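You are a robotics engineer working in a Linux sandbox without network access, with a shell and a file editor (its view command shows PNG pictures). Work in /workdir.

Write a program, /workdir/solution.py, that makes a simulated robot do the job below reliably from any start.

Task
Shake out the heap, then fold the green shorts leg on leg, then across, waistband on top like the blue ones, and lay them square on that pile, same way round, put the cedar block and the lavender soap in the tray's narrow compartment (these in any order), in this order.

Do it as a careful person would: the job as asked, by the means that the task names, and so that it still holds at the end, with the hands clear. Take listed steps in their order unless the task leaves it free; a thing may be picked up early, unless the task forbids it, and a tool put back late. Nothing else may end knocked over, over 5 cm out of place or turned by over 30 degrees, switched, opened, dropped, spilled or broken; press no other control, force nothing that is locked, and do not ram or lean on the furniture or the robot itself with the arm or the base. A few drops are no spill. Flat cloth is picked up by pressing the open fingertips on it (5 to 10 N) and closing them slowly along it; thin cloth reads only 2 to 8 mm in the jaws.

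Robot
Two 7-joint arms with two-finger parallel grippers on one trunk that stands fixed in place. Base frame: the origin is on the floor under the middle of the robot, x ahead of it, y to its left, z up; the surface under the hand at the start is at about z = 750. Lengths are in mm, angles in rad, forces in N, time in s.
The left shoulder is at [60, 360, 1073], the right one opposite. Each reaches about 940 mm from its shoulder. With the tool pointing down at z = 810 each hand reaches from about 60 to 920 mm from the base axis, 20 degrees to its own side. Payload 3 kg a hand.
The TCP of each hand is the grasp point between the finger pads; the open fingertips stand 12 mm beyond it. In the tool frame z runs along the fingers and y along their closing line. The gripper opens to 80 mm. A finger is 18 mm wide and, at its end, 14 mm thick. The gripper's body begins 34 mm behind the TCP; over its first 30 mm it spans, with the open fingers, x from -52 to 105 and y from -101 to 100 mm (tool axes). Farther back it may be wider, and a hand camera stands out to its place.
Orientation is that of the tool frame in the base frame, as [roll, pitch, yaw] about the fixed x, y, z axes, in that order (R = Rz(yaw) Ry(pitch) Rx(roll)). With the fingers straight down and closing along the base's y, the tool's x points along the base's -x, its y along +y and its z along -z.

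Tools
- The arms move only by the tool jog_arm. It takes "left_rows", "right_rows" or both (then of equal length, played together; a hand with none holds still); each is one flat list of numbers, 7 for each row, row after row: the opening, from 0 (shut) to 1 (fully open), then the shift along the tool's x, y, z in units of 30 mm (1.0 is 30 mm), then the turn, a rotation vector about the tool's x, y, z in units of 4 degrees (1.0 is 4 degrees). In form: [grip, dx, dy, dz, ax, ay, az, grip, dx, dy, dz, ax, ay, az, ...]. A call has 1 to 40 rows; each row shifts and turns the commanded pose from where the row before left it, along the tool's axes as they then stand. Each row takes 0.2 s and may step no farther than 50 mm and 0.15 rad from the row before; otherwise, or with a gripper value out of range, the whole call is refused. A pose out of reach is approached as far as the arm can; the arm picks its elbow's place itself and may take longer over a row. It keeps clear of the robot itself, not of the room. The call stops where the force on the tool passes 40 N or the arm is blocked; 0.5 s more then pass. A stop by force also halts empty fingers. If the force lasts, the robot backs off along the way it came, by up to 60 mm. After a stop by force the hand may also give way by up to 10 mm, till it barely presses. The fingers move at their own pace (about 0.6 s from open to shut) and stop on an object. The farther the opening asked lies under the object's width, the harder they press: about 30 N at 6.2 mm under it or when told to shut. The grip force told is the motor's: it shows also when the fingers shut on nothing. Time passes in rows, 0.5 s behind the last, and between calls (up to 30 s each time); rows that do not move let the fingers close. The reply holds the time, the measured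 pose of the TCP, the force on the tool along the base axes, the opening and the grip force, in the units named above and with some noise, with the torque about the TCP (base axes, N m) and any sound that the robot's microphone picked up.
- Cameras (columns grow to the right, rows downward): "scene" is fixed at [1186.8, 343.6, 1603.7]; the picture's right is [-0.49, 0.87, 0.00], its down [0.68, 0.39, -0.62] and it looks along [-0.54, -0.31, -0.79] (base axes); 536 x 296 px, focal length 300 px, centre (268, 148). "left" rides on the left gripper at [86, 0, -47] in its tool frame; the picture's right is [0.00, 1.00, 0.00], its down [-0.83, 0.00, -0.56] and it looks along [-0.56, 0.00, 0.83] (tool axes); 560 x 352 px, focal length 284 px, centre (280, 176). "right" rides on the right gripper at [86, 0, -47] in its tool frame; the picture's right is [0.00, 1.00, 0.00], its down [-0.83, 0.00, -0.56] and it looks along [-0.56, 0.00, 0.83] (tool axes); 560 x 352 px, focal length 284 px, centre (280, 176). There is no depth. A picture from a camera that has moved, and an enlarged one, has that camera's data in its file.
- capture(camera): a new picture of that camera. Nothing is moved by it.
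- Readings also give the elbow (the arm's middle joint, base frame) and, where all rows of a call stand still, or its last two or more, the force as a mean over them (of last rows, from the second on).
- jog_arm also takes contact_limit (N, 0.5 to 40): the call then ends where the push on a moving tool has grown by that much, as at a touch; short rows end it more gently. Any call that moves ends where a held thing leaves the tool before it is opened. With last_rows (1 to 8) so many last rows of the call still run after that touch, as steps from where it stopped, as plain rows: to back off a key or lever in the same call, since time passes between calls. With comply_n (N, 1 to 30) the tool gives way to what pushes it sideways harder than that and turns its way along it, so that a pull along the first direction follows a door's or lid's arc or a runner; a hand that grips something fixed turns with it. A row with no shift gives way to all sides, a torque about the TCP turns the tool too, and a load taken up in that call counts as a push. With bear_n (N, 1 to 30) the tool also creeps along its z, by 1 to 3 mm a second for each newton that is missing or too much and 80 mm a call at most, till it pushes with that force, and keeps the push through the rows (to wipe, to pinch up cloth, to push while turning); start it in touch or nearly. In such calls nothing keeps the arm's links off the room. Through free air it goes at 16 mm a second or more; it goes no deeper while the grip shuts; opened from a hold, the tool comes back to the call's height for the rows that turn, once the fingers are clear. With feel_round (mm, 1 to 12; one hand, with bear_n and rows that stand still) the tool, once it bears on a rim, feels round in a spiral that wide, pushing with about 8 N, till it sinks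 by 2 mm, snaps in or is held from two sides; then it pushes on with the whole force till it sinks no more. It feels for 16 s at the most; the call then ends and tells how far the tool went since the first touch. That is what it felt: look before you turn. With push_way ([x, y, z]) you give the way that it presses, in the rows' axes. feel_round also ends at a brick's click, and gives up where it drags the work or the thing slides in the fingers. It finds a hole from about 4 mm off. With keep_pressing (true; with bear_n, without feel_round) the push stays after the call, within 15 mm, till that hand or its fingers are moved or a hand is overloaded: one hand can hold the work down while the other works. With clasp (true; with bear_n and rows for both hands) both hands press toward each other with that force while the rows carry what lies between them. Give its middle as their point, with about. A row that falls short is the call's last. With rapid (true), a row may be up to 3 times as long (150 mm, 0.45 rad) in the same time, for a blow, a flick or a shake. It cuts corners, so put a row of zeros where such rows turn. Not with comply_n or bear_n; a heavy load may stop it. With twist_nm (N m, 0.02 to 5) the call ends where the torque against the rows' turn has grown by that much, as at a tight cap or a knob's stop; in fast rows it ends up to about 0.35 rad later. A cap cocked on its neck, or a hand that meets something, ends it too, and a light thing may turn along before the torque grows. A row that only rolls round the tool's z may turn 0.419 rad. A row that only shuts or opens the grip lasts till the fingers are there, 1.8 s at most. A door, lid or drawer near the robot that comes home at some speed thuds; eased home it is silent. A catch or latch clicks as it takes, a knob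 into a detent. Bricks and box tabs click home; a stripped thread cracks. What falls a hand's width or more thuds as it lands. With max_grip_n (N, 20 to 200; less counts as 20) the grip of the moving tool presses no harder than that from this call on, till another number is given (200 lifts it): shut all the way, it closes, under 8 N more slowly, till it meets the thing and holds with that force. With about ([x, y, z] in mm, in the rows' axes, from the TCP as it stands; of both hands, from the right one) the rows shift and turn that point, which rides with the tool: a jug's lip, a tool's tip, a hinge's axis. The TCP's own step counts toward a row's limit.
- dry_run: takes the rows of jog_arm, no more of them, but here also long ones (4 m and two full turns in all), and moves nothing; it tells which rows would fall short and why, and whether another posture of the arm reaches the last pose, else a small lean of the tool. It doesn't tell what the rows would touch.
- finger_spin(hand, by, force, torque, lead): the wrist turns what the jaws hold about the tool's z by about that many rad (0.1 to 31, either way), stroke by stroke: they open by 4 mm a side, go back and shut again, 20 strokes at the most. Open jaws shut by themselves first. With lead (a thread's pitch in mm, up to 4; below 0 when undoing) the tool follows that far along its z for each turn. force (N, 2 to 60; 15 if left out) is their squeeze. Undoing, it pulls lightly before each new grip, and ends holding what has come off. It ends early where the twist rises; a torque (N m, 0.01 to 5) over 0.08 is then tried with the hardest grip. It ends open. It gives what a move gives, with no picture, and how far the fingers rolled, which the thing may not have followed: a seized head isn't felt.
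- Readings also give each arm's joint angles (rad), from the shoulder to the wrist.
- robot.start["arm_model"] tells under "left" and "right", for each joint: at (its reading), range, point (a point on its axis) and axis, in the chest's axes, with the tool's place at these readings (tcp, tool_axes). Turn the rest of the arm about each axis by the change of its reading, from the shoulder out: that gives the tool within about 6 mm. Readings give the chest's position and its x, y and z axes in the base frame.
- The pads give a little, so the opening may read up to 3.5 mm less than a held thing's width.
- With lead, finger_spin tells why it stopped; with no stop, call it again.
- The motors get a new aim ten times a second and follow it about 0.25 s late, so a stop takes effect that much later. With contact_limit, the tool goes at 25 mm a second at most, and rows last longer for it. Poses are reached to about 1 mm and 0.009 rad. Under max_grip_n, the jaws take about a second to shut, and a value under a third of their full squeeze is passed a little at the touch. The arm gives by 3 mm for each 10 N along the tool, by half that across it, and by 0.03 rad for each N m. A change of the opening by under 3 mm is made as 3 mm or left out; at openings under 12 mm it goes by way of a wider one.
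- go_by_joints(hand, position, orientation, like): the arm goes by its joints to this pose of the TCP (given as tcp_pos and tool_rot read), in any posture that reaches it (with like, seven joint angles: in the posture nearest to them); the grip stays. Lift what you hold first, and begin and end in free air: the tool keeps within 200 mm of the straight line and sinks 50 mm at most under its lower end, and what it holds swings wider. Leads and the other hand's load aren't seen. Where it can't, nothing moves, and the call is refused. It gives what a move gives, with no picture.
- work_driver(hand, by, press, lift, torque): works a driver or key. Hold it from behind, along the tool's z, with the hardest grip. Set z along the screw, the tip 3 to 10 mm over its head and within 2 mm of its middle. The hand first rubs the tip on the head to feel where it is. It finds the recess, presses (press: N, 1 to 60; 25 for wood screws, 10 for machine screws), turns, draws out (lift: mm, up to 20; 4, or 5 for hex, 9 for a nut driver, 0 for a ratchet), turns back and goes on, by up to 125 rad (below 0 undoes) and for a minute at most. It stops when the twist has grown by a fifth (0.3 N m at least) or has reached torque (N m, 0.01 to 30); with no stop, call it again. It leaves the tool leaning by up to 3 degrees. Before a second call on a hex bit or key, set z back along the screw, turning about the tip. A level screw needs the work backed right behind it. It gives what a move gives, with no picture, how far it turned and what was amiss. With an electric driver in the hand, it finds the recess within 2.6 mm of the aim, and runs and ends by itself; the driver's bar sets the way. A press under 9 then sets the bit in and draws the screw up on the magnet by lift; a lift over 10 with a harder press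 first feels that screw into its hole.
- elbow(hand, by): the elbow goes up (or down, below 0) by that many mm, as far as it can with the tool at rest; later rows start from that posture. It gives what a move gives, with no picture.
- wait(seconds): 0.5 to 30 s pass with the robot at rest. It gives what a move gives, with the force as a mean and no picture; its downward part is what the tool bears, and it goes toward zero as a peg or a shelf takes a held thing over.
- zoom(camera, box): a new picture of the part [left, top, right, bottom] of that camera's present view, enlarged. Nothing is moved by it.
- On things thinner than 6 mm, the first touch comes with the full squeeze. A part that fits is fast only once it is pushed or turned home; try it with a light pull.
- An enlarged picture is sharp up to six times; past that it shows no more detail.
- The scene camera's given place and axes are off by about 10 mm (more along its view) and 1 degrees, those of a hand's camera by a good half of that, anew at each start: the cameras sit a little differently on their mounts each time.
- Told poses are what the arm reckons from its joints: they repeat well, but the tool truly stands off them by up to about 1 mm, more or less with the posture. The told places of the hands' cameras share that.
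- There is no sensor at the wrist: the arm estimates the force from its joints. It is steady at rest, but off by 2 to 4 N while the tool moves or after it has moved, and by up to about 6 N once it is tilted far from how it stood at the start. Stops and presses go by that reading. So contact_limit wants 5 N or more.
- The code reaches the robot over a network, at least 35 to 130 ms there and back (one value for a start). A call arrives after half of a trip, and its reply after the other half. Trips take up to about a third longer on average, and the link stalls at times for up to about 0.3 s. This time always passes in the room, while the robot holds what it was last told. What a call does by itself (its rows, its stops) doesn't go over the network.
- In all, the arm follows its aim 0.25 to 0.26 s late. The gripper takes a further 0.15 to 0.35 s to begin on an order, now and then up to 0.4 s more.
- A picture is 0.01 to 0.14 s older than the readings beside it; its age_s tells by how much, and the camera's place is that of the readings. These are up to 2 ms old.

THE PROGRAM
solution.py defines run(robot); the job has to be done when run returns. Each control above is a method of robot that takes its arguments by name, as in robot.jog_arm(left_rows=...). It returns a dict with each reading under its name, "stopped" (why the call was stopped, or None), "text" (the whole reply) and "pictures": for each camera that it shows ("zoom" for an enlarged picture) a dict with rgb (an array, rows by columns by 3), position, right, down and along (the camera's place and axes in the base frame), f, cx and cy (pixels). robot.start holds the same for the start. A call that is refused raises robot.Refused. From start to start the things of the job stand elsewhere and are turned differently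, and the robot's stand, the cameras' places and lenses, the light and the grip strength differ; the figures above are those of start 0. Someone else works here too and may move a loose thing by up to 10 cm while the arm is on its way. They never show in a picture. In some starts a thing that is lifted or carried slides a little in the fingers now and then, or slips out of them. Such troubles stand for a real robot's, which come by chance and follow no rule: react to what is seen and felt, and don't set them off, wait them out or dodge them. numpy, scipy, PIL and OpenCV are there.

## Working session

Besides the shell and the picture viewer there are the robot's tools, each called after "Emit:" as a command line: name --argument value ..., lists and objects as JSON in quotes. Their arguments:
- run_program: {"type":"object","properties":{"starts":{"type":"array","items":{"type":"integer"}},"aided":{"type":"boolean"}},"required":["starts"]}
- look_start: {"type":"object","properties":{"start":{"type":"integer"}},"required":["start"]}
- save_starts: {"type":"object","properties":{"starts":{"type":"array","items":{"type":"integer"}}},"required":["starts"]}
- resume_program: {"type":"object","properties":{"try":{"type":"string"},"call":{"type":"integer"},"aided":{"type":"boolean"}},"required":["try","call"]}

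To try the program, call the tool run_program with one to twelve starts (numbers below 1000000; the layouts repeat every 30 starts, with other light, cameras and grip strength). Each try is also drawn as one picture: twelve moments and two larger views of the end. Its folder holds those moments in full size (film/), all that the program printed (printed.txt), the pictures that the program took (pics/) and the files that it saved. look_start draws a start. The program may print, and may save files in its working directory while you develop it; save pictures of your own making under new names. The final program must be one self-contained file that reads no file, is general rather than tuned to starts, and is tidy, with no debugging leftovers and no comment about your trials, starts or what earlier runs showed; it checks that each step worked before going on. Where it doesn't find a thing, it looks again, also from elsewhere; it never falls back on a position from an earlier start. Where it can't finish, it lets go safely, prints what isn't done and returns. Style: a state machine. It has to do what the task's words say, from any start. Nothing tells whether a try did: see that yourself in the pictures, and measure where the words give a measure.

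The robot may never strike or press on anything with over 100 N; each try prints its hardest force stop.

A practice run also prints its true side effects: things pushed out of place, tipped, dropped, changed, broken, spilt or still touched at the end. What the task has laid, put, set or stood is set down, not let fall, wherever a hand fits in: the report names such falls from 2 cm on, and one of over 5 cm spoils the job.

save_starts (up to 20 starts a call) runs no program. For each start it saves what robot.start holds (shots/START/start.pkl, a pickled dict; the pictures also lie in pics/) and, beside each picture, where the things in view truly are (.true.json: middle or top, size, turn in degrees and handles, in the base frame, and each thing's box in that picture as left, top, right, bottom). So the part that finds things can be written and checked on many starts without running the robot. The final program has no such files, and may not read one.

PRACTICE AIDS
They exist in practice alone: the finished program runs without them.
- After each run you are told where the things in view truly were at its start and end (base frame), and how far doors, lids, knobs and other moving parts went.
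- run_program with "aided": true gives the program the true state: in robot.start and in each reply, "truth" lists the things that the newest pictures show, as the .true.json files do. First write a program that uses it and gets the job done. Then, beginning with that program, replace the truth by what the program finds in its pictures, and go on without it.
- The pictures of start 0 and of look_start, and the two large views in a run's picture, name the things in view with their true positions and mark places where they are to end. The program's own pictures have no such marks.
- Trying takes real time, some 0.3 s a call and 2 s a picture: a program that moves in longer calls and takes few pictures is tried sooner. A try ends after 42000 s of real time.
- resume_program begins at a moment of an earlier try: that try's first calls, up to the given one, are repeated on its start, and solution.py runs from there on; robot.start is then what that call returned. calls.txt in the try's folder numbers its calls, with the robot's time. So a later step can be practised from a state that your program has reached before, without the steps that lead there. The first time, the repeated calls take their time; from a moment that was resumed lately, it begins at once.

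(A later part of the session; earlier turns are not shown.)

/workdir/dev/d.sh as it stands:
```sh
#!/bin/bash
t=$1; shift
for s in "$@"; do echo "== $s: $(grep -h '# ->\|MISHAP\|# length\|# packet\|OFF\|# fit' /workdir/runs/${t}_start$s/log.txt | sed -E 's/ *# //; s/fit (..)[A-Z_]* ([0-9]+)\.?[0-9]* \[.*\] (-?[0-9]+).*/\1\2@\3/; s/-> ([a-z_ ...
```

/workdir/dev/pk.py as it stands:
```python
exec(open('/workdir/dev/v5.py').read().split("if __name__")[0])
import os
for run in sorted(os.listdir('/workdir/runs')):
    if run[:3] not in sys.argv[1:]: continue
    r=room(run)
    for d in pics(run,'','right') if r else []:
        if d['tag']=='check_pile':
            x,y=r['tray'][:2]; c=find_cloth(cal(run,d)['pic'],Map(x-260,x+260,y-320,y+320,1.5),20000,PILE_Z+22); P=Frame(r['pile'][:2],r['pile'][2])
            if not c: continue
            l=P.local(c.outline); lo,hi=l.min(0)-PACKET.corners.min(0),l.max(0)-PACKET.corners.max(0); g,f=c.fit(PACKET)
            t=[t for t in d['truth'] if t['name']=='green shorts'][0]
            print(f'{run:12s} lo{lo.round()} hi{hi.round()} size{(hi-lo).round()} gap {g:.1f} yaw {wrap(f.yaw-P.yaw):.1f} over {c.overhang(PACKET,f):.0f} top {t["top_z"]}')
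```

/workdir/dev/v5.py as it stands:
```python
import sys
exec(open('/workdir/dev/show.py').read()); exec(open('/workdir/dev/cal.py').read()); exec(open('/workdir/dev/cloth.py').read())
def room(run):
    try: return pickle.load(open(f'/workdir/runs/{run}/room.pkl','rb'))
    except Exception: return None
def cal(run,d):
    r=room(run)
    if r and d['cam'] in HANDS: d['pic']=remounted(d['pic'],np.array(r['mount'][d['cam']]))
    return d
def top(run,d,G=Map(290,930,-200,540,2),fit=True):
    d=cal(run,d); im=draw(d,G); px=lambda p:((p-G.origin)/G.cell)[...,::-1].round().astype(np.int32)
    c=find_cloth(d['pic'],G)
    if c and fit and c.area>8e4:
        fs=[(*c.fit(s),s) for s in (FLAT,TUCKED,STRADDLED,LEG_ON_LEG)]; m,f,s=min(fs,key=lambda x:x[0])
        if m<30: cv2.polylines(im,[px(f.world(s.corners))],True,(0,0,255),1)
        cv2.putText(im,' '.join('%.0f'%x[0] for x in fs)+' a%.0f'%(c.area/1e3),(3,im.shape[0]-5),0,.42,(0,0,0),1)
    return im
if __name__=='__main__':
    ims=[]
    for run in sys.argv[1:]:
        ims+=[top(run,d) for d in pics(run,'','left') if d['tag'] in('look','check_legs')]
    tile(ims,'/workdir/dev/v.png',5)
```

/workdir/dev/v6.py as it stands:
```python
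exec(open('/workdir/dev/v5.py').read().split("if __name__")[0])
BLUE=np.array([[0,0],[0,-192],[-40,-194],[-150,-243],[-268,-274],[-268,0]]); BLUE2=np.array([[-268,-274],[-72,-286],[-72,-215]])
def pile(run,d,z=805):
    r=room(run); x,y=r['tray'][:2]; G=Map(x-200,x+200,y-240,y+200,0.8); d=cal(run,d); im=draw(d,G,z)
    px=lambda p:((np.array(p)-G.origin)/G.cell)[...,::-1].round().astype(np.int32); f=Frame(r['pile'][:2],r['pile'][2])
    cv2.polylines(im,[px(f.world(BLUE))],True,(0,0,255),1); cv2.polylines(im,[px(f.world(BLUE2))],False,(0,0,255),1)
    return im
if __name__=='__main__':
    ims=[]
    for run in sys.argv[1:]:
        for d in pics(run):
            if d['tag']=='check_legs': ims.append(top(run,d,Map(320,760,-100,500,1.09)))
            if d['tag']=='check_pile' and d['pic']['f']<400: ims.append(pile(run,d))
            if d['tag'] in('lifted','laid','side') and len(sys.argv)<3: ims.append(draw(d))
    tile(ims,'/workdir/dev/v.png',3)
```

Emit:
run_program --starts '[59,34,37,38,40,51,53,55,56,58,36,46]' --aided true

```text
start 59: the program ran to its end; ended at 523 s after 216 calls; force stops 1, the hardest at 40 N; side effects: shorts is still touched; picture: runs/024_start59/film.png
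truly, at the start (base frame, mm): green shorts middle [584.0, 103.0, 781.0], its own corners (two of the hem, then the upper outer ends) [[630.0, 62.0, 751.0], [610.0, 169.0, 751.0], [600.0, 181.0, 783.0], [690.0, 105.0, 752.0]], the middle of its top edge [550.0, 183.0, 807.0], 22% lying open; cedar block middle [781.0, -178.0, 761.0], turned -109.0 degrees; tray's narrow compartment top [548.0, -179.0, 756.0], turned -91.0 degrees; lavender soap middle [775.0, -280.0, 762.0], turned -89.0 degrees; pine linen tray middle [545.0, -348.0, 762.0], turned -91.0 degrees; folded blue shorts middle [545.0, -393.0, 780.0], turned -90.0 degrees; folded blue shorts middle [528.0, -405.0, 764.0], turned -92.0 degrees
truly, at the end (base frame, mm): green shorts middle [646.0, 258.0, 758.0], its own corners (two of the hem, then the upper outer ends) [[838.0, -56.0, 775.0], [798.0, 390.0, 759.0], [503.0, 483.0, 759.0], [414.0, 128.0, 772.0]], the middle of its top edge [443.0, 306.0, 756.0], 62% lying open; cedar block middle [781.0, -178.0, 761.0], turned -109.0 degrees; tray's narrow compartment top [548.0, -179.0, 756.0], turned -91.0 degrees; lavender soap middle [775.0, -280.0, 762.0], turned -89.0 degrees; coffee tray leaflet middle [1033.0, -130.0, 518.0], turned 90.0 degrees; pine linen tray middle [545.0, -348.0, 762.0], turned -91.0 degrees; folded blue shorts middle [545.0, -393.0, 780.0], turned -90.0 degrees; folded blue shorts middle [528.0, -405.0, 764.0], turned -92.0 degrees
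Not done: fold the green shorts and lay them square on the pile; put the cedar block in the narrow compartment; put the lavender soap in the narrow compartment.

start 34: the program ran to its end; ended at 289 s after 135 calls; force stops 1, the hardest at 40 N; side effects: none; picture: runs/024_start34/film.png
truly, at the start (base frame, mm): green shorts middle [576.0, 117.0, 781.0], its own corners (two of the hem, then the upper outer ends) [[530.0, 158.0, 751.0], [550.0, 51.0, 751.0], [561.0, 39.0, 783.0], [470.0, 115.0, 752.0]], the middle of its top edge [610.0, 37.0, 807.0], 22% lying open; cedar block middle [753.0, -202.0, 761.0], turned -86.0 degrees; tray's narrow compartment top [529.0, -178.0, 756.0], turned -88.0 degrees; lavender soap middle [777.0, -324.0, 762.0], turned -96.0 degrees; folded blue shorts middle [537.0, -391.0, 780.0], turned -87.0 degrees; pine linen tray middle [534.0, -347.0, 762.0], turned -88.0 degrees; folded blue shorts middle [522.0, -401.0, 764.0], turned -89.0 degrees
truly, at the end (base frame, mm): green shorts middle [518.0, -365.0, 801.0], its own corners (two of the hem, then the upper outer ends) [[581.0, -521.0, 803.0], [610.0, -487.0, 831.0], [663.0, -388.0, 795.0], [595.0, -410.0, 852.0]], the middle of its top edge [567.0, -246.0, 812.0], 28% lying open; cedar block middle [484.0, -170.0, 767.0], turned -177.0 degrees; tray's narrow compartment top [528.0, -178.0, 756.0], turned -88.0 degrees; lavender soap middle [604.0, -164.0, 768.0], turned -1.0 degrees; folded blue shorts middle [537.0, -391.0, 780.0], turned -87.0 degrees; folded blue shorts middle [522.0, -401.0, 764.0], turned -89.0 degrees; pine linen tray middle [534.0, -347.0, 762.0], turned -88.0 degrees
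The job is done.

start 37: the program ran to its end; ended at 299 s after 139 calls; force stops 0; side effects: none; picture: runs/024_start37/film.png
truly, at the start (base frame, mm): green shorts middle [584.0, 103.0, 781.0], its own corners (two of the hem, then the upper outer ends) [[630.0, 62.0, 751.0], [610.0, 169.0, 751.0], [600.0, 181.0, 783.0], [690.0, 105.0, 752.0]], the middle of its top edge [550.0, 183.0, 807.0], 22% lying open; cedar block middle [783.0, -171.0, 761.0], turned -120.0 degrees; tray's narrow compartment top [550.0, -181.0, 756.0], turned -90.0 degrees; lavender soap middle [773.0, -325.0, 762.0], turned -90.0 degrees; folded blue shorts middle [551.0, -395.0, 780.0], turned -89.0 degrees; pine linen tray middle [550.0, -350.0, 762.0], turned -90.0 degrees; folded blue shorts middle [535.0, -407.0, 764.0], turned -91.0 degrees
truly, at the end (base frame, mm): green shorts middle [533.0, -366.0, 800.0], its own corners (two of the hem, then the upper outer ends) [[552.0, -500.0, 791.0], [581.0, -507.0, 797.0], [696.0, -413.0, 793.0], [680.0, -439.0, 806.0]], the middle of its top edge [686.0, -273.0, 812.0], 29% lying open; cedar block middle [506.0, -177.0, 767.0], turned -90.0 degrees; tray's narrow compartment top [550.0, -181.0, 756.0], turned -90.0 degrees; lavender soap middle [624.0, -172.0, 768.0], turned 0.0 degrees; folded blue shorts middle [551.0, -395.0, 780.0], turned -89.0 degrees; folded blue shorts middle [535.0, -407.0, 764.0], turned -91.0 degrees; pine linen tray middle [550.0, -350.0, 762.0], turned -90.0 degrees
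The job is done.

start 38: the program ran to its end; ended at 300 s after 130 calls; force stops 0; side effects: none; picture: runs/024_start38/film.png
truly, at the start (base frame, mm): green shorts middle [584.0, 103.0, 781.0], its own corners (two of the hem, then the upper outer ends) [[630.0, 62.0, 751.0], [610.0, 169.0, 751.0], [599.0, 181.0, 783.0], [690.0, 105.0, 752.0]], the middle of its top edge [550.0, 183.0, 807.0], 22% lying open; cedar block middle [771.0, -129.0, 761.0], turned -80.0 degrees; tray's narrow compartment top [533.0, -198.0, 756.0], turned -88.0 degrees; lavender soap middle [764.0, -270.0, 762.0], turned -82.0 degrees; folded blue shorts middle [543.0, -411.0, 780.0], turned -87.0 degrees; pine linen tray middle [540.0, -366.0, 762.0], turned -88.0 degrees; folded blue shorts middle [527.0, -421.0, 764.0], turned -89.0 degrees
truly, at the end (base frame, mm): green shorts middle [521.0, -384.0, 798.0], its own corners (two of the hem, then the upper outer ends) [[577.0, -517.0, 792.0], [605.0, -525.0, 802.0], [672.0, -433.0, 796.0], [662.0, -439.0, 819.0]], the middle of its top edge [665.0, -265.0, 814.0], 29% lying open; cedar block middle [489.0, -202.0, 767.0], turned -88.0 degrees; tray's narrow compartment top [533.0, -198.0, 756.0], turned -88.0 degrees; lavender soap middle [608.0, -189.0, 768.0], turned 1.0 degrees; folded blue shorts middle [543.0, -411.0, 780.0], turned -87.0 degrees; folded blue shorts middle [527.0, -421.0, 764.0], turned -89.0 degrees; pine linen tray middle [540.0, -366.0, 762.0], turned -88.0 degrees
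The job is done.

start 40: the program ran to its end; ended at 482 s after 196 calls; force stops 0; side effects: shorts is still touched; picture: runs/024_start40/film.png
truly, at the start (base frame, mm): green shorts middle [576.0, 117.0, 781.0], its own corners (two of the hem, then the upper outer ends) [[530.0, 158.0, 751.0], [550.0, 51.0, 751.0], [561.0, 39.0, 783.0], [470.0, 115.0, 752.0]], the middle of its top edge [610.0, 37.0, 807.0], 22% lying open; cedar block middle [790.0, -131.0, 761.0], turned -54.0 degrees; tray's narrow compartment top [534.0, -181.0, 756.0], turned -90.0 degrees; lavender soap middle [765.0, -266.0, 762.0], turned -127.0 degrees; folded blue shorts middle [535.0, -395.0, 780.0], turned -89.0 degrees; pine linen tray middle [534.0, -350.0, 762.0], turned -90.0 degrees; folded blue shorts middle [518.0, -407.0, 764.0], turned -91.0 degrees
truly, at the end (base frame, mm): green shorts middle [533.0, 199.0, 781.0], its own corners (two of the hem, then the upper outer ends) [[568.0, 379.0, 760.0], [484.0, 168.0, 751.0], [575.0, 259.0, 810.0], [582.0, 277.0, 763.0]], the middle of its top edge [654.0, 267.0, 754.0], 23% lying open; cedar block middle [790.0, -131.0, 761.0], turned -54.0 degrees; tray's narrow compartment top [534.0, -181.0, 756.0], turned -90.0 degrees; lavender soap middle [765.0, -266.0, 762.0], turned -127.0 degrees
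Not done: fold the green shorts and lay them square on the pile; put the cedar block in the narrow compartment; put the lavender soap in the narrow compartment.

start 51: the program ran to its end; ended at 269 s after 115 calls; force stops 0; side effects: none; picture: runs/024_start51/film.png
truly, at the start (base frame, mm): green shorts middle [586.0, 105.0, 781.0], its own corners (two of the hem, then the upper outer ends) [[633.0, 90.0, 751.0], [623.0, 212.0, 751.0], [514.0, 225.0, 755.0], [488.0, 66.0, 752.0]], the middle of its top edge [561.0, 175.0, 751.0], 19% lying open; cedar block middle [784.0, -185.0, 761.0], turned -66.0 degrees; tray's narrow compartment top [534.0, -202.0, 756.0], turned -89.0 degrees; lavender soap middle [778.0, -294.0, 762.0], turned -91.0 degrees; folded blue shorts middle [538.0, -416.0, 780.0], turned -89.0 degrees; pine linen tray middle [536.0, -371.0, 762.0], turned -89.0 degrees; folded blue shorts middle [522.0, -427.0, 764.0], turned -90.0 degrees
truly, at the end (base frame, mm): green shorts middle [516.0, -386.0, 800.0], its own corners (two of the hem, then the upper outer ends) [[574.0, -510.0, 790.0], [588.0, -535.0, 797.0], [675.0, -414.0, 788.0], [644.0, -466.0, 796.0]], the middle of its top edge [658.0, -296.0, 806.0], 29% lying open; cedar block middle [489.0, -204.0, 767.0], turned -89.0 degrees; tray's narrow compartment top [534.0, -202.0, 756.0], turned -89.0 degrees; lavender soap middle [610.0, -191.0, 768.0], turned 1.0 degrees; folded blue shorts middle [538.0, -416.0, 780.0], turned -89.0 degrees; folded blue shorts middle [522.0, -427.0, 764.0], turned -90.0 degrees; pine linen tray middle [536.0, -371.0, 762.0], turned -89.0 degrees
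The job is done.

start 53: the program ran to its end; ended at 514 s after 216 calls; force stops 1, the hardest at 48 N; side effects: shorts is still touched; picture: runs/024_start53/film.png
truly, at the start (base frame, mm): green shorts middle [626.0, 67.0, 781.0], its own corners (two of the hem, then the upper outer ends) [[580.0, 108.0, 751.0], [600.0, 1.0, 751.0], [611.0, -11.0, 783.0], [520.0, 65.0, 752.0]], the middle of its top edge [660.0, -13.0, 807.0], 22% lying open; cedar block middle [845.0, -204.0, 761.0], turned -75.0 degrees; tray's narrow compartment top [587.0, -238.0, 756.0], turned -91.0 degrees; lavender soap middle [836.0, -368.0, 762.0], turned -101.0 degrees; folded blue shorts middle [586.0, -452.0, 780.0], turned -90.0 degrees; pine linen tray middle [585.0, -407.0, 762.0], turned -91.0 degrees; folded blue shorts middle [569.0, -464.0, 764.0], turned -91.0 degrees
truly, at the end (base frame, mm): green shorts middle [690.0, 152.0, 757.0], its own corners (two of the hem, then the upper outer ends) [[842.0, -156.0, 754.0], [870.0, 360.0, 808.0], [485.0, 335.0, 761.0], [478.0, -30.0, 765.0]], the middle of its top edge [472.0, 151.0, 752.0], 68% lying open; cedar block middle [845.0, -204.0, 761.0], turned -75.0 degrees; tray's narrow compartment top [587.0, -238.0, 756.0], turned -91.0 degrees; lavender soap middle [836.0, -368.0, 762.0], turned -101.0 degrees; pine linen tray middle [585.0, -407.0, 762.0], turned -91.0 degrees; control unit leaflet middle [1083.0, 222.0, 518.0], turned 90.0 degrees; folded blue shorts middle [586.0, -452.0, 780.0], turned -90.0 degrees; folded blue shorts middle [569.0, -464.0, 764.0], turned -91.0 degrees
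Not done: fold the green shorts and lay them square on the pile; put the cedar block in the narrow compartment; put the lavender soap in the narrow compartment.

start 55: the program ran to its end; ended at 464 s after 204 calls; force stops 0; side effects: none; picture: runs/024_start55/film.png
truly, at the start (base frame, mm): green shorts middle [586.0, 105.0, 781.0], its own corners (two of the hem, then the upper outer ends) [[633.0, 90.0, 751.0], [623.0, 212.0, 751.0], [514.0, 225.0, 755.0], [488.0, 66.0, 752.0]], the middle of its top edge [561.0, 175.0, 751.0], 19% lying open; cedar block middle [770.0, -147.0, 761.0], turned -107.0 degrees; tray's narrow compartment top [550.0, -181.0, 756.0], turned -90.0 degrees; lavender soap middle [766.0, -262.0, 762.0], turned -97.0 degrees; folded blue shorts middle [551.0, -395.0, 780.0], turned -89.0 degrees; pine linen tray middle [550.0, -350.0, 762.0], turned -90.0 degrees; folded blue shorts middle [535.0, -407.0, 764.0], turned -91.0 degrees
truly, at the end (base frame, mm): green shorts middle [531.0, -371.0, 799.0], its own corners (two of the hem, then the upper outer ends) [[608.0, -509.0, 820.0], [578.0, -520.0, 798.0], [674.0, -434.0, 818.0], [683.0, -410.0, 800.0]], the middle of its top edge [685.0, -271.0, 808.0], 29% lying open; cedar block middle [505.0, -178.0, 767.0], turned -90.0 degrees; tray's narrow compartment top [550.0, -181.0, 756.0], turned -90.0 degrees; lavender soap middle [624.0, -175.0, 768.0], turned 0.0 degrees; folded blue shorts middle [551.0, -395.0, 780.0], turned -89.0 degrees; folded blue shorts middle [535.0, -407.0, 764.0], turned -91.0 degrees; pine linen tray middle [550.0, -350.0, 762.0], turned -90.0 degrees
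The job is done.

start 56: the program ran to its end; ended at 488 s after 195 calls; force stops 0; side effects: shorts is still touched; picture: runs/024_start56/film.png
truly, at the start (base frame, mm): green shorts middle [586.0, 105.0, 781.0], its own corners (two of the hem, then the upper outer ends) [[633.0, 90.0, 751.0], [623.0, 212.0, 751.0], [514.0, 225.0, 755.0], [488.0, 66.0, 752.0]], the middle of its top edge [561.0, 175.0, 751.0], 19% lying open; cedar block middle [788.0, -191.0, 761.0], turned -90.0 degrees; tray's narrow compartment top [554.0, -197.0, 756.0], turned -90.0 degrees; lavender soap middle [782.0, -293.0, 762.0], turned -101.0 degrees; folded blue shorts middle [555.0, -411.0, 780.0], turned -89.0 degrees; pine linen tray middle [554.0, -366.0, 762.0], turned -90.0 degrees; folded blue shorts middle [539.0, -422.0, 764.0], turned -91.0 degrees
truly, at the end (base frame, mm): green shorts middle [550.0, 166.0, 785.0], its own corners (two of the hem, then the upper outer ends) [[471.0, 157.0, 754.0], [442.0, 169.0, 751.0], [627.0, 99.0, 751.0], [640.0, 142.0, 751.0]], the middle of its top edge [597.0, 234.0, 771.0], 17% lying open; cedar block middle [788.0, -191.0, 761.0], turned -90.0 degrees; tray's narrow compartment top [554.0, -197.0, 756.0], turned -90.0 degrees; lavender soap middle [782.0, -293.0, 762.0], turned -101.0 degrees
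Not done: fold the green shorts and lay them square on the pile; put the cedar block in the narrow compartment; put the lavender soap in the narrow compartment.

start 58: the program ran to its end; ended at 457 s after 218 calls; force stops 1, the hardest at 40 N; side effects: none; picture: runs/024_start58/film.png
truly, at the start (base frame, mm): green shorts middle [586.0, 105.0, 781.0], its own corners (two of the hem, then the upper outer ends) [[633.0, 90.0, 751.0], [623.0, 212.0, 751.0], [514.0, 225.0, 755.0], [488.0, 66.0, 752.0]], the middle of its top edge [561.0, 175.0, 751.0], 19% lying open; cedar block middle [740.0, -138.0, 761.0], turned -93.0 degrees; tray's narrow compartment top [530.0, -176.0, 756.0], turned -90.0 degrees; lavender soap middle [774.0, -282.0, 762.0], turned -85.0 degrees; folded blue shorts middle [530.0, -390.0, 780.0], turned -90.0 degrees; pine linen tray middle [529.0, -345.0, 762.0], turned -90.0 degrees; folded blue shorts middle [513.0, -402.0, 764.0], turned -91.0 degrees
truly, at the end (base frame, mm): green shorts middle [511.0, -362.0, 798.0], its own corners (two of the hem, then the upper outer ends) [[578.0, -514.0, 792.0], [590.0, -517.0, 816.0], [663.0, -412.0, 796.0], [642.0, -427.0, 811.0]], the middle of its top edge [655.0, -251.0, 814.0], 30% lying open; cedar block middle [486.0, -164.0, 767.0], turned 178.0 degrees; tray's narrow compartment top [530.0, -176.0, 756.0], turned -90.0 degrees; lavender soap middle [608.0, -183.0, 768.0], turned -87.0 degrees; folded blue shorts middle [530.0, -390.0, 780.0], turned -90.0 degrees; folded blue shorts middle [513.0, -402.0, 764.0], turned -91.0 degrees; pine linen tray middle [529.0, -345.0, 762.0], turned -90.0 degrees
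The job is done.

start 36: the program ran to its end; ended at 495 s after 195 calls; force stops 0; side effects: shorts is still touched; picture: runs/024_start36/film.png
truly, at the start (base frame, mm): green shorts middle [586.0, 105.0, 781.0], its own corners (two of the hem, then the upper outer ends) [[633.0, 90.0, 751.0], [623.0, 212.0, 751.0], [514.0, 225.0, 755.0], [488.0, 66.0, 752.0]], the middle of its top edge [561.0, 175.0, 751.0], 19% lying open; cedar block middle [767.0, -153.0, 761.0], turned -82.0 degrees; tray's narrow compartment top [550.0, -181.0, 756.0], turned -90.0 degrees; lavender soap middle [800.0, -298.0, 762.0], turned -70.0 degrees; folded blue shorts middle [551.0, -395.0, 780.0], turned -89.0 degrees; folded blue shorts middle [535.0, -407.0, 764.0], turned -91.0 degrees; pine linen tray middle [550.0, -350.0, 762.0], turned -90.0 degrees
truly, at the end (base frame, mm): green shorts middle [509.0, 177.0, 760.0], its own corners (two of the hem, then the upper outer ends) [[552.0, -25.0, 751.0], [667.0, -39.0, 752.0], [559.0, 411.0, 764.0], [570.0, 396.0, 755.0]], the middle of its top edge [412.0, 403.0, 764.0], 45% lying open; cedar block middle [767.0, -153.0, 761.0], turned -82.0 degrees; tray's narrow compartment top [550.0, -181.0, 756.0], turned -90.0 degrees; lavender soap middle [800.0, -298.0, 762.0], turned -70.0 degrees; pine linen tray middle [550.0, -350.0, 762.0], turned -90.0 degrees
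Not done: fold the green shorts and lay them square on the pile; put the cedar block in the narrow compartment; put the lavender soap in the narrow compartment.

start 46: the program ran to its end; ended at 251 s after 113 calls; force stops 0; side effects: none; picture: runs/024_start46/film.png
truly, at the start (base frame, mm): green shorts middle [574.0, 115.0, 781.0], its own corners (two of the hem, then the upper outer ends) [[527.0, 130.0, 751.0], [537.0, 7.0, 751.0], [646.0, -6.0, 755.0], [672.0, 154.0, 752.0]], the middle of its top edge [599.0, 45.0, 751.0], 19% lying open; cedar block middle [772.0, -137.0, 761.0], turned -71.0 degrees; tray's narrow compartment top [550.0, -196.0, 756.0], turned -90.0 degrees; lavender soap middle [788.0, -279.0, 762.0], turned -76.0 degrees; folded blue shorts middle [552.0, -410.0, 780.0], turned -89.0 degrees; pine linen tray middle [551.0, -365.0, 762.0], turned -90.0 degrees; folded blue shorts middle [536.0, -421.0, 764.0], turned -90.0 degrees
truly, at the end (base frame, mm): green shorts middle [526.0, -381.0, 799.0], its own corners (two of the hem, then the upper outer ends) [[574.0, -523.0, 790.0], [620.0, -512.0, 801.0], [674.0, -429.0, 796.0], [676.0, -444.0, 811.0]], the middle of its top edge [675.0, -267.0, 814.0], 29% lying open; cedar block middle [504.0, -195.0, 767.0], turned -89.0 degrees; tray's narrow compartment top [550.0, -196.0, 756.0], turned -90.0 degrees; lavender soap middle [626.0, -188.0, 768.0], turned 0.0 degrees; folded blue shorts middle [553.0, -410.0, 780.0], turned -89.0 degrees; folded blue shorts middle [536.0, -421.0, 764.0], turned -91.0 degrees; pine linen tray middle [551.0, -365.0, 762.0], turned -90.0 degrees
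The job is done.
```

```bash
cd /workdir && dev/d.sh 024 59 34 37 38 40 51 53 55 56 58 36 46; python3 dev/pk.py 024
```

```text
== 59: >lift_heap ; len563 len638 FL22@177 TU30@177 ST4@177 >waist; FL28@1 TU9@0 >fold_legs ; >check_legs ; LE6@94 >fold_across ; PA5@-4 packet [-272.3 -277.8] [15.4  5.2] 68269.5 False >lift_heap ; len413 len614 len654 FL21@-179 TU28@179 ST4@-179 >waist; FL23@0 TU5@1 >fold_legs ; >check_legs ; LE7@93 >fold_across ; PA7@-6 packet [-280.7 -266. ] [13.7  1. ] 64392.75 False >lift_heap ; len630 
== 34: >lift_heap ; len465 len618 len635 FL19@177 TU25@-178 ST8@179 >waist; FL13@0 TU10@0 >fold_legs ; >check_legs ; LE7@90 >fold_across ; PA5@3 packet [-267.8 -279.4] [0.6 4.2] 65382.75 True MISHAP take_block the fingers came down on something 
== 37: >lift_heap ; len445 len603 len636 FL43@174 TU38@178 ST31@176 >hems; FL26@176 TU23@177 ST11@178 >waist; FL18@-1 TU7@-0 >fold_legs ; >check_legs ; LE4@91 >fold_across ; PA4@-2 packet [-271. -272.] [11.  1.] 66300.75 True 
== 38: >lift_heap ; len439 len599 len664 FL21@176 TU28@177 ST5@176 >waist; FL13@1 TU11@0 >fold_legs ; >check_legs ; LE4@89 >fold_across ; PA5@1 packet [-272.7 -278.4] [0.6 2.6] 65223.0 True 
== 40: >lift_heap ; len524 len646 FL26@-177 TU29@178 ST7@-175 >waist; FL22@2 TU7@3 >fold_legs ; >check_legs ; LE7@93 >fold_across ; PA8@0 packet [-278.  -273.5] [28.  44.5] 74079.0 False >lift_heap ; len618 len632 FL22@177 TU28@174 ST6@177 >waist; FL18@0 TU11@-1 >fold_legs ; >check_legs ; LE7@92 >fold_across ; PA6@1 packet [-281.  -285.5] [-12.5  -2. ] 65628.0 False MISHAP fetch the cloth is not in the fingers >lift_heap ; MISHAP fetch the cloth is not in the fingers >lift_heap ; 
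== 51: >lift_heap ; len556 len642 FL21@-179 TU31@177 ST4@-179 >waist; FL8@3 TU17@3 >fold_legs ; >check_legs ; LE4@88 >fold_across ; PA5@-0 packet [-278.6 -276.6] [-1.7  3.4] 66935.25 True 
== 53: >lift_heap ; len529 len650 FL30@176 TU22@177 ST13@176 >waist; FL16@-0 TU11@-1 >fold_legs ; OFF MISHAP fold_legs a hand did not get over the cloth FL15@0 TU11@-1 >fold_legs ; OFF MISHAP fold_legs a hand did not get over the cloth >lift_heap ; len639 FL39@177 TU33@171 ST27@175 >hems; FL22@-178 TU28@-179 ST4@-178 >waist; FL21@3 TU5@2 >fold_legs ; OFF MISHAP fold_legs a move was stopped FL25@2 TU11@2 ST33@97 >hems; FL36@90 TU22@-178 ST28@-177 >seam; FL46@-39 TU31@-20 ST37@-25 >lift_heap ; len590 len580 len660 
== 55: >lift_heap ; len558 len653 FL23@179 TU25@-179 ST8@178 >waist; FL15@3 TU10@1 >fold_legs ; >check_legs ; LE6@89 >fold_across ; PA8@-2 packet [-280.5 -269.5] [-4.5 -7. ] 61589.25 False >lift_heap ; len433 len544 len649 FL21@177 TU29@178 ST6@178 >waist; FL19@2 TU5@2 >fold_legs ; >check_legs ; LE5@90 >fold_across ; PA3@-0 packet [-270.5 -281.5] [ 7.  -2.5] 66687.75 True 
== 56: >lift_heap ; len548 len564 len645 FL24@175 TU25@177 ST6@175 >waist; FL10@0 TU19@0 >fold_legs ; >check_legs ; LE8@90 >fold_across ; PA4@1 packet [-285.5 -279. ] [-15.5   4.5] 67551.75 False >lift_heap ; len600 len711 FL25@177 TU28@-179 ST7@179 >waist; FL11@1 TU19@1 >fold_legs ; >check_legs ; LE6@91 >fold_across ; PA5@1 packet [-281.5 -282. ] [-17.5   6. ] 65585.25 False 
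== 58: >lift_heap ; len548 len577 len636 FL47@-159 TU41@-147 ST34@-179 >hems; FL26@-84 TU22@-82 ST18@-86 >waist; OFF OFF MISHAP a move was stopped FL26@-85 TU22@-81 ST18@-86 >waist; OFF OFF MISHAP a move was stopped >lift_heap ; len606 len637 FL32@155 TU35@152 ST17@160 >waist; FL19@-1 TU3@-1 >fold_legs ; >check_legs ; LE5@91 >fold_across ; PA4@-0 packet [-274.  -288.4] [-1.8  5.2] 67722.75 True MISHAP put_block a move was stopped MISHAP put_block a move was stopped 
== 36: >lift_heap ; len554 len647 FL50@60 TU44@59 ST34@177 >hems; FL17@77 TU20@75 ST19@77 >hems; FL29@-176 TU25@-176 ST10@-178 >waist; FL11@4 TU16@3 >fold_legs ; >check_legs ; LE6@90 >fold_across ; OFF MISHAP fold_across a move was stopped >check_legs ; LE6@90 >fold_across ; PA3@-4 packet [-277.  -294.4] [ 4.9 -4. ] 67457.25 False >lift_heap ; len623 len707 FL24@179 TU29@-178 ST7@179 >waist; FL10@2 TU15@1 >fold_legs ; 
== 46: >lift_heap ; len560 len670 FL30@-168 TU32@-175 ST13@-173 >waist; FL12@1 TU14@3 >fold_legs ; >check_legs ; LE7@92 >fold_across ; PA4@1 packet [-280.5 -285. ] [-3.   1.5] 68996.25 True 
024_start34  lo[0. 5.] hi[-0.  5.] size[-0. -1.] gap 5.5 yaw 1.4 over 8 top 852.0
024_start36  lo[-11.  -7.] hi[ 6. -0.] size[17.  7.] gap 3.6 yaw -4.6 over 8 top 824.0
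024_start37  lo[-2. 12.] hi[11. -1.] size[ 14. -14.] gap 4.9 yaw -1.9 over 13 top 826.0
024_start38  lo[-5.  7.] hi[1. 1.] size[ 5. -6.] gap 5.1 yaw -0.0 over 3 top 826.0
024_start40  lo[-10.  11.] hi[28. 43.] size[38. 32.] gap 8.1 yaw 0.8 over 35 top 830.0
024_start40  lo[-13.  -1.] hi[-12.  -3.] size[ 0. -3.] gap 6.5 yaw 1.8 over 6 top 823.0
024_start46  lo[-12.   1.] hi[-3.  1.] size[10.  0.] gap 4.4 yaw 1.1 over 6 top 830.0
024_start51  lo[-11.  10.] hi[-2.  5.] size[ 9. -5.] gap 5.1 yaw -0.8 over 7 top 824.0
024_start55  lo[-12.  15.] hi[-6. -7.] size[  6. -22.] gap 8.2 yaw -1.8 over 9 top 836.0
024_start55  lo[-4.  3.] hi[ 6. -2.] size[10. -6.] gap 3.9 yaw 0.0 over 8 top 831.0
024_start56  lo[-16.   8.] hi[-14.   4.] size[ 2. -4.] gap 5.0 yaw 0.9 over 6 top 827.0
024_start56  lo[-14.   4.] hi[-18.   7.] size[-4.  3.] gap 5.5 yaw 1.5 over 7 top 830.0
024_start58  lo[-7. -2.] hi[-2.  6.] size[5. 8.] gap 4.4 yaw 0.2 over 7 top 824.0
024_start59  lo[-5.  7.] hi[15.  4.] size[20. -3.] gap 6.0 yaw -3.0 over 10 top 824.0
024_start59  lo[-15.  20.] hi[14.  1.] size[ 28. -19.] gap 7.9 yaw -5.4 over 15 top 827.0
```

```bash
cd /workdir && cat dev/v10.py dev/pk.py; python3 dev/v10.py 024 34 37 38 40 51 55
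```

```text
exec(open('/workdir/dev/v6.py').read().split("if __name__")[0].replace("exec(open('/workdir/dev/v5.py').read().split(\"","pass#") if 0 else open('/workdir/dev/v5.py').read().split("if __name__")[0])
BLUE=PACKET.corners
def pile(run,d,z=801,cell=1.25):
    r=room(run); x,y=r['tray'][:2]; G=Map(x-190,x+190,y-230,y+150,cell); d=cal(run,d); im=draw(d,G,z)
    px=lambda p:((np.array(p)-G.origin)/G.cell)[...,::-1].round().astype(np.int32); f=Frame(r['pile'][:2],r['pile'][2])
    cv2.polylines(im,[px(f.world(BLUE))],True,(0,0,255),1); return im
def bright(im): return np.clip(255*(im/255.)**.7,0,255).astype(np.uint8)
if __name__=='__main__':
    tr=sys.argv[1]; rows=[]
    for s in sys.argv[2:]:
        run=f'{tr}_start{s}'; ds=pics(run); r=room(run); n=r['near']; last=None
        for i,d in enumerate(ds):
            if d['tag']=='look' and d['cam']=='left': last=d
            if d['tag']=='check_legs':
                a=draw(cal(run,last),Map(n+150,n+530,-60,440,1.25)); b=draw(cal(run,d),Map(n,n+380,r['left']-600,r['left']-30,1.25))
                nxt=[e for e in ds[i+1:] if e['tag'] in('check_pile','check_legs')][:1]
                c=pile(run,nxt[0]) if nxt and nxt[0]['tag']=='check_pile' else np.zeros((304,304,3),np.uint8)
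                rows.append(bright(np.hstack([a[:304,:400],b[:304,:456],c[:304,:304]])))
    if len(rows)%2: rows.append(rows[0]*0)
    im=np.vstack([np.hstack(rows[i:i+2]) for i in range(0,len(rows),2)]); k=min(1,2000/im.shape[1]); cv2.imwrite('/workdir/dev/v.png',cv2.resize(im,None,fx=k,fy=k,interpolation=cv2.INTER_AREA))
exec(open('/workdir/dev/v5.py').read().split("if __name__")[0])
import os
for run in sorted(os.listdir('/workdir/runs')):
    if run[:3] not in sys.argv[1:]: continue
    r=room(run)
    for d in pics(run,'','right') if r else []:
        if d['tag']=='check_pile':
            x,y=r['tray'][:2]; c=find_cloth(cal(run,d)['pic'],Map(x-260,x+260,y-320,y+320,1.5),20000,PILE_Z+22); P=Frame(r['pile'][:2],r['pile'][2])
            if not c: continue
            l=P.local(c.outline); lo,hi=l.min(0)-PACKET.corners.min(0),l.max(0)-PACKET.corners.max(0); g,f=c.fit(PACKET)
            t=[t for t in d['truth'] if t['name']=='green shorts'][0]
            print(f'{run:12s} lo{lo.round()} hi{hi.round()} size{(hi-lo).round()} gap {g:.1f} yaw {wrap(f.yaw-P.yaw):.1f} over {c.overhang(PACKET,f):.0f} top {t["top_z"]}')
```

View /workdir/dev/v.png

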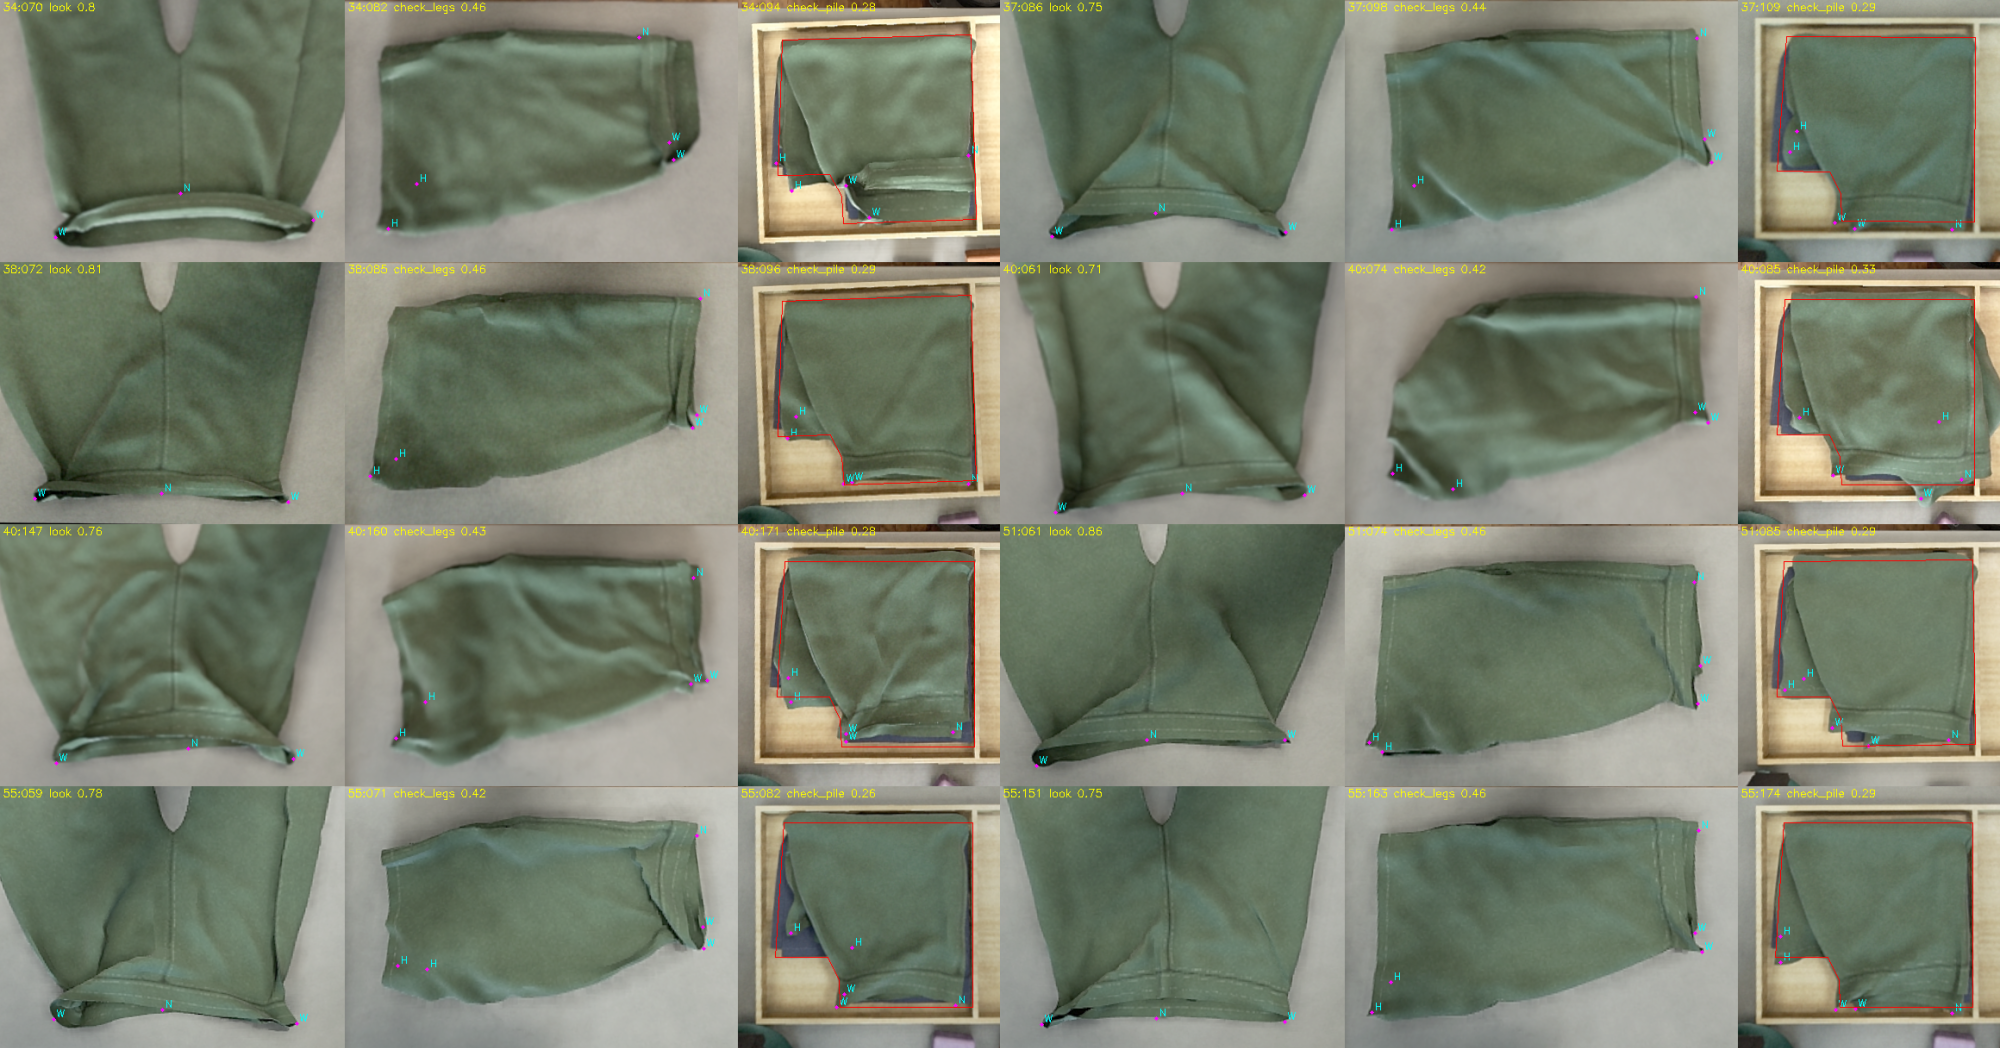

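```bash
cd /workdir && for s in 53 58 36; do echo == $s; grep -B1 -A0 'OFF\|MISHAP' runs/024_start$s/log.txt | sed -E 's/\| [-0-9 /.]+//; s/ out of reach, approached as far as the arm can//; s/array//g; s/  +/ /g' | cut -c1-330; done
```

```text
== 53
[60 129.7s 1657r] fold_legs L(868 130 845) g80.0 f(-0 -0 0) R(569 102 866) g80.0 f(2 -1 -1) left hand: row 6 (row 6: the arm would meet the other arm; short by 5.0 mm and 0.0 rad) right hand out of reach, approached as far as the arm can: row 6 (row 6: the arm would meet the other arm; short by 55.0 mm and 0.035 rad)
 # OFF {'left': (([-2., 3., 5.]), 0.006, ([-0.23, 1.34, 0.99, 1.04, -1.37, 0.88, -2.37])), 'right': (([ -2., -46., 29.]), 0.038, ([ 0.43, 0.72, 0.36, 1.61, -0.27, 0.9 , 0.92]))}
 # MISHAP fold_legs a hand did not get over the cloth
--
[69 155.9s 1680r] fold_legs L(870 129 840) g80.0 f(0 0 1) R(565 99 863) g80.0 f(-0 -2 -2) right hand: row 6 (row 6: the arm would meet the other arm; short by 56.0 mm and 0.035 rad)
 # OFF {'left': (([0., 0., 0.]), 0.007, ([-0.13, 1.24, 0.73, 1.04, -1.11, 0.76, -2.39])), 'right': (([ -6., -49., 26.]), 0.033, ([ 0.38, 0.72, 0.42, 1.64, -0.32, 0.88, 0.95]))}
 # MISHAP fold_legs a hand did not get over the cloth
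--
[134 321.0s 3281r] fold_legs L(861 132 840) g80.0 f(1 0 0) R(559 122 766) g34.1 f(2 1 -3) right hand: row 1 (row 1: the arm would meet the other arm; short by 17.0 mm and 0.0 rad)
 # OFF {'right': (([ -3., -2., -46.]), 0.008, ([ 0.46, 0.92, 0.37, 1.55, -0.43, 0.76, 0.96]))}
 # MISHAP fold_legs a move was stopped
== 58
[72 161.6s 2222r] take_corners L(770 106 944) g75.7 f(-2 -0 -0) R(514 11 950) g76.0 f(2 -0 1) right hand: row 12 (row 12: the arm would meet the other arm; short by 36.0 mm and 0.07 rad)
 # OFF {'left': (([-26., 8., 28.]), 0.279, ([ 2.59, -1.27, -1.76, 1.5 , -1.4 , 1.14, -2.36])), 'right': (([ 1., -67., 34.]), 0.136, ([ 0.33, 0.48, 0.42, 1.73, -0.21, 1.32, 0.06]))}
--
[76 164.7s 2224r] take_corners L(830 88 812) g75.7 f(-1 1 -0) R(522 5 802) g76.0 f(0 -0 2) left hand: row 2 (row 2: joint 1, 2 at its end (1 is at the shoulder); short by 9.0 mm and 0.0 rad)
 # OFF {'left': (([ 1., -2., 37.]), 0.002, ([ 2.86, -1.72, -1.56, 1.02, -1.79, 1.26, -2.81])), 'right': (([-1., 0., 28.]), 0.006, ([ 0.29, 0.59, 0.37, 2.05, -0.37, 0.56, -0.09]))}
 # MISHAP take_corners a move was stopped
--
[84 181.7s 2238r] take_corners L(770 107 943) g75.7 f(-2 0 -2) R(519 14 948) g76.0 f(0 -0 1) right hand: row 12 (row 12: the arm would meet the other arm; short by 34.0 mm and 0.07 rad)
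 # OFF {'left': (([-26., 9., 27.]), 0.28, ([ 2.59, -1.27, -1.76, 1.49, -1.4 , 1.14, -2.36])), 'right': (([ 4., -62., 31.]), 0.142, ([ 0.19, 0.53, 0.58, 1.71, -0.29, 1.34, 0.13]))}
--
[88 185.1s 2242r] take_corners L(830 86 811) g75.7 f(-1 0 -0) R(524 3 801) g76.0 f(1 0 1) left hand: row 2 (row 2: joint 1, 2 at its end (1 is at the shoulder); short by 8.0 mm and 0.0 rad)
 # OFF {'left': (([ 1., -3., 36.]), 0.006, ([ 2.86, -1.72, -1.57, 1.03, -1.79, 1.25, -2.81])), 'right': (([-1., -1., 27.]), 0.006, ([ 0.13, 0.64, 0.52, 2.03, -0.55, 0.61, 0.02]))}
 # MISHAP take_corners a move was stopped
--
[190 417.6s 4446r] put_block L(453 190 1265) g79.6 f(-1 1 -2) R(774 -215 816) g0.0 f(-0 -2 -0) stopped in row 5 (right hand): the held thing left the tool; the commanded pose is now the measured one
 # MISHAP put_block a move was stopped
--
[200 434.6s 4467r] put_block L(453 190 1265) g79.6 f(-1 1 -1) R(660 -97 814) g0.0 f(0 -1 1) stopped in row 18 (right hand): the held thing left the tool; the commanded pose is now the measured one
 # MISHAP put_block a move was stopped
== 36
[109 267.1s 3124r] fold_across L(396 152 807) g76.0 f(-1 -2 1) R(617 152 797) g75.7 f(2 -0 -1) left hand: row 2 (row 2: the arm would meet the other arm; short by 11.0 mm and 0.0 rad)
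 # OFF {'left': (([-9., 2., 33.]), 0.01, ([ 0.67, 0.18, -0.1 , 2.72, 0.09, 0.25, 0.49])), 'right': (([-0., -0., 23.]), 0.004, ([ 0.6 , 1.03, 0.22, 1.2 , -0.22, 0.94, -2.31]))}
 # MISHAP fold_across a move was stopped
```

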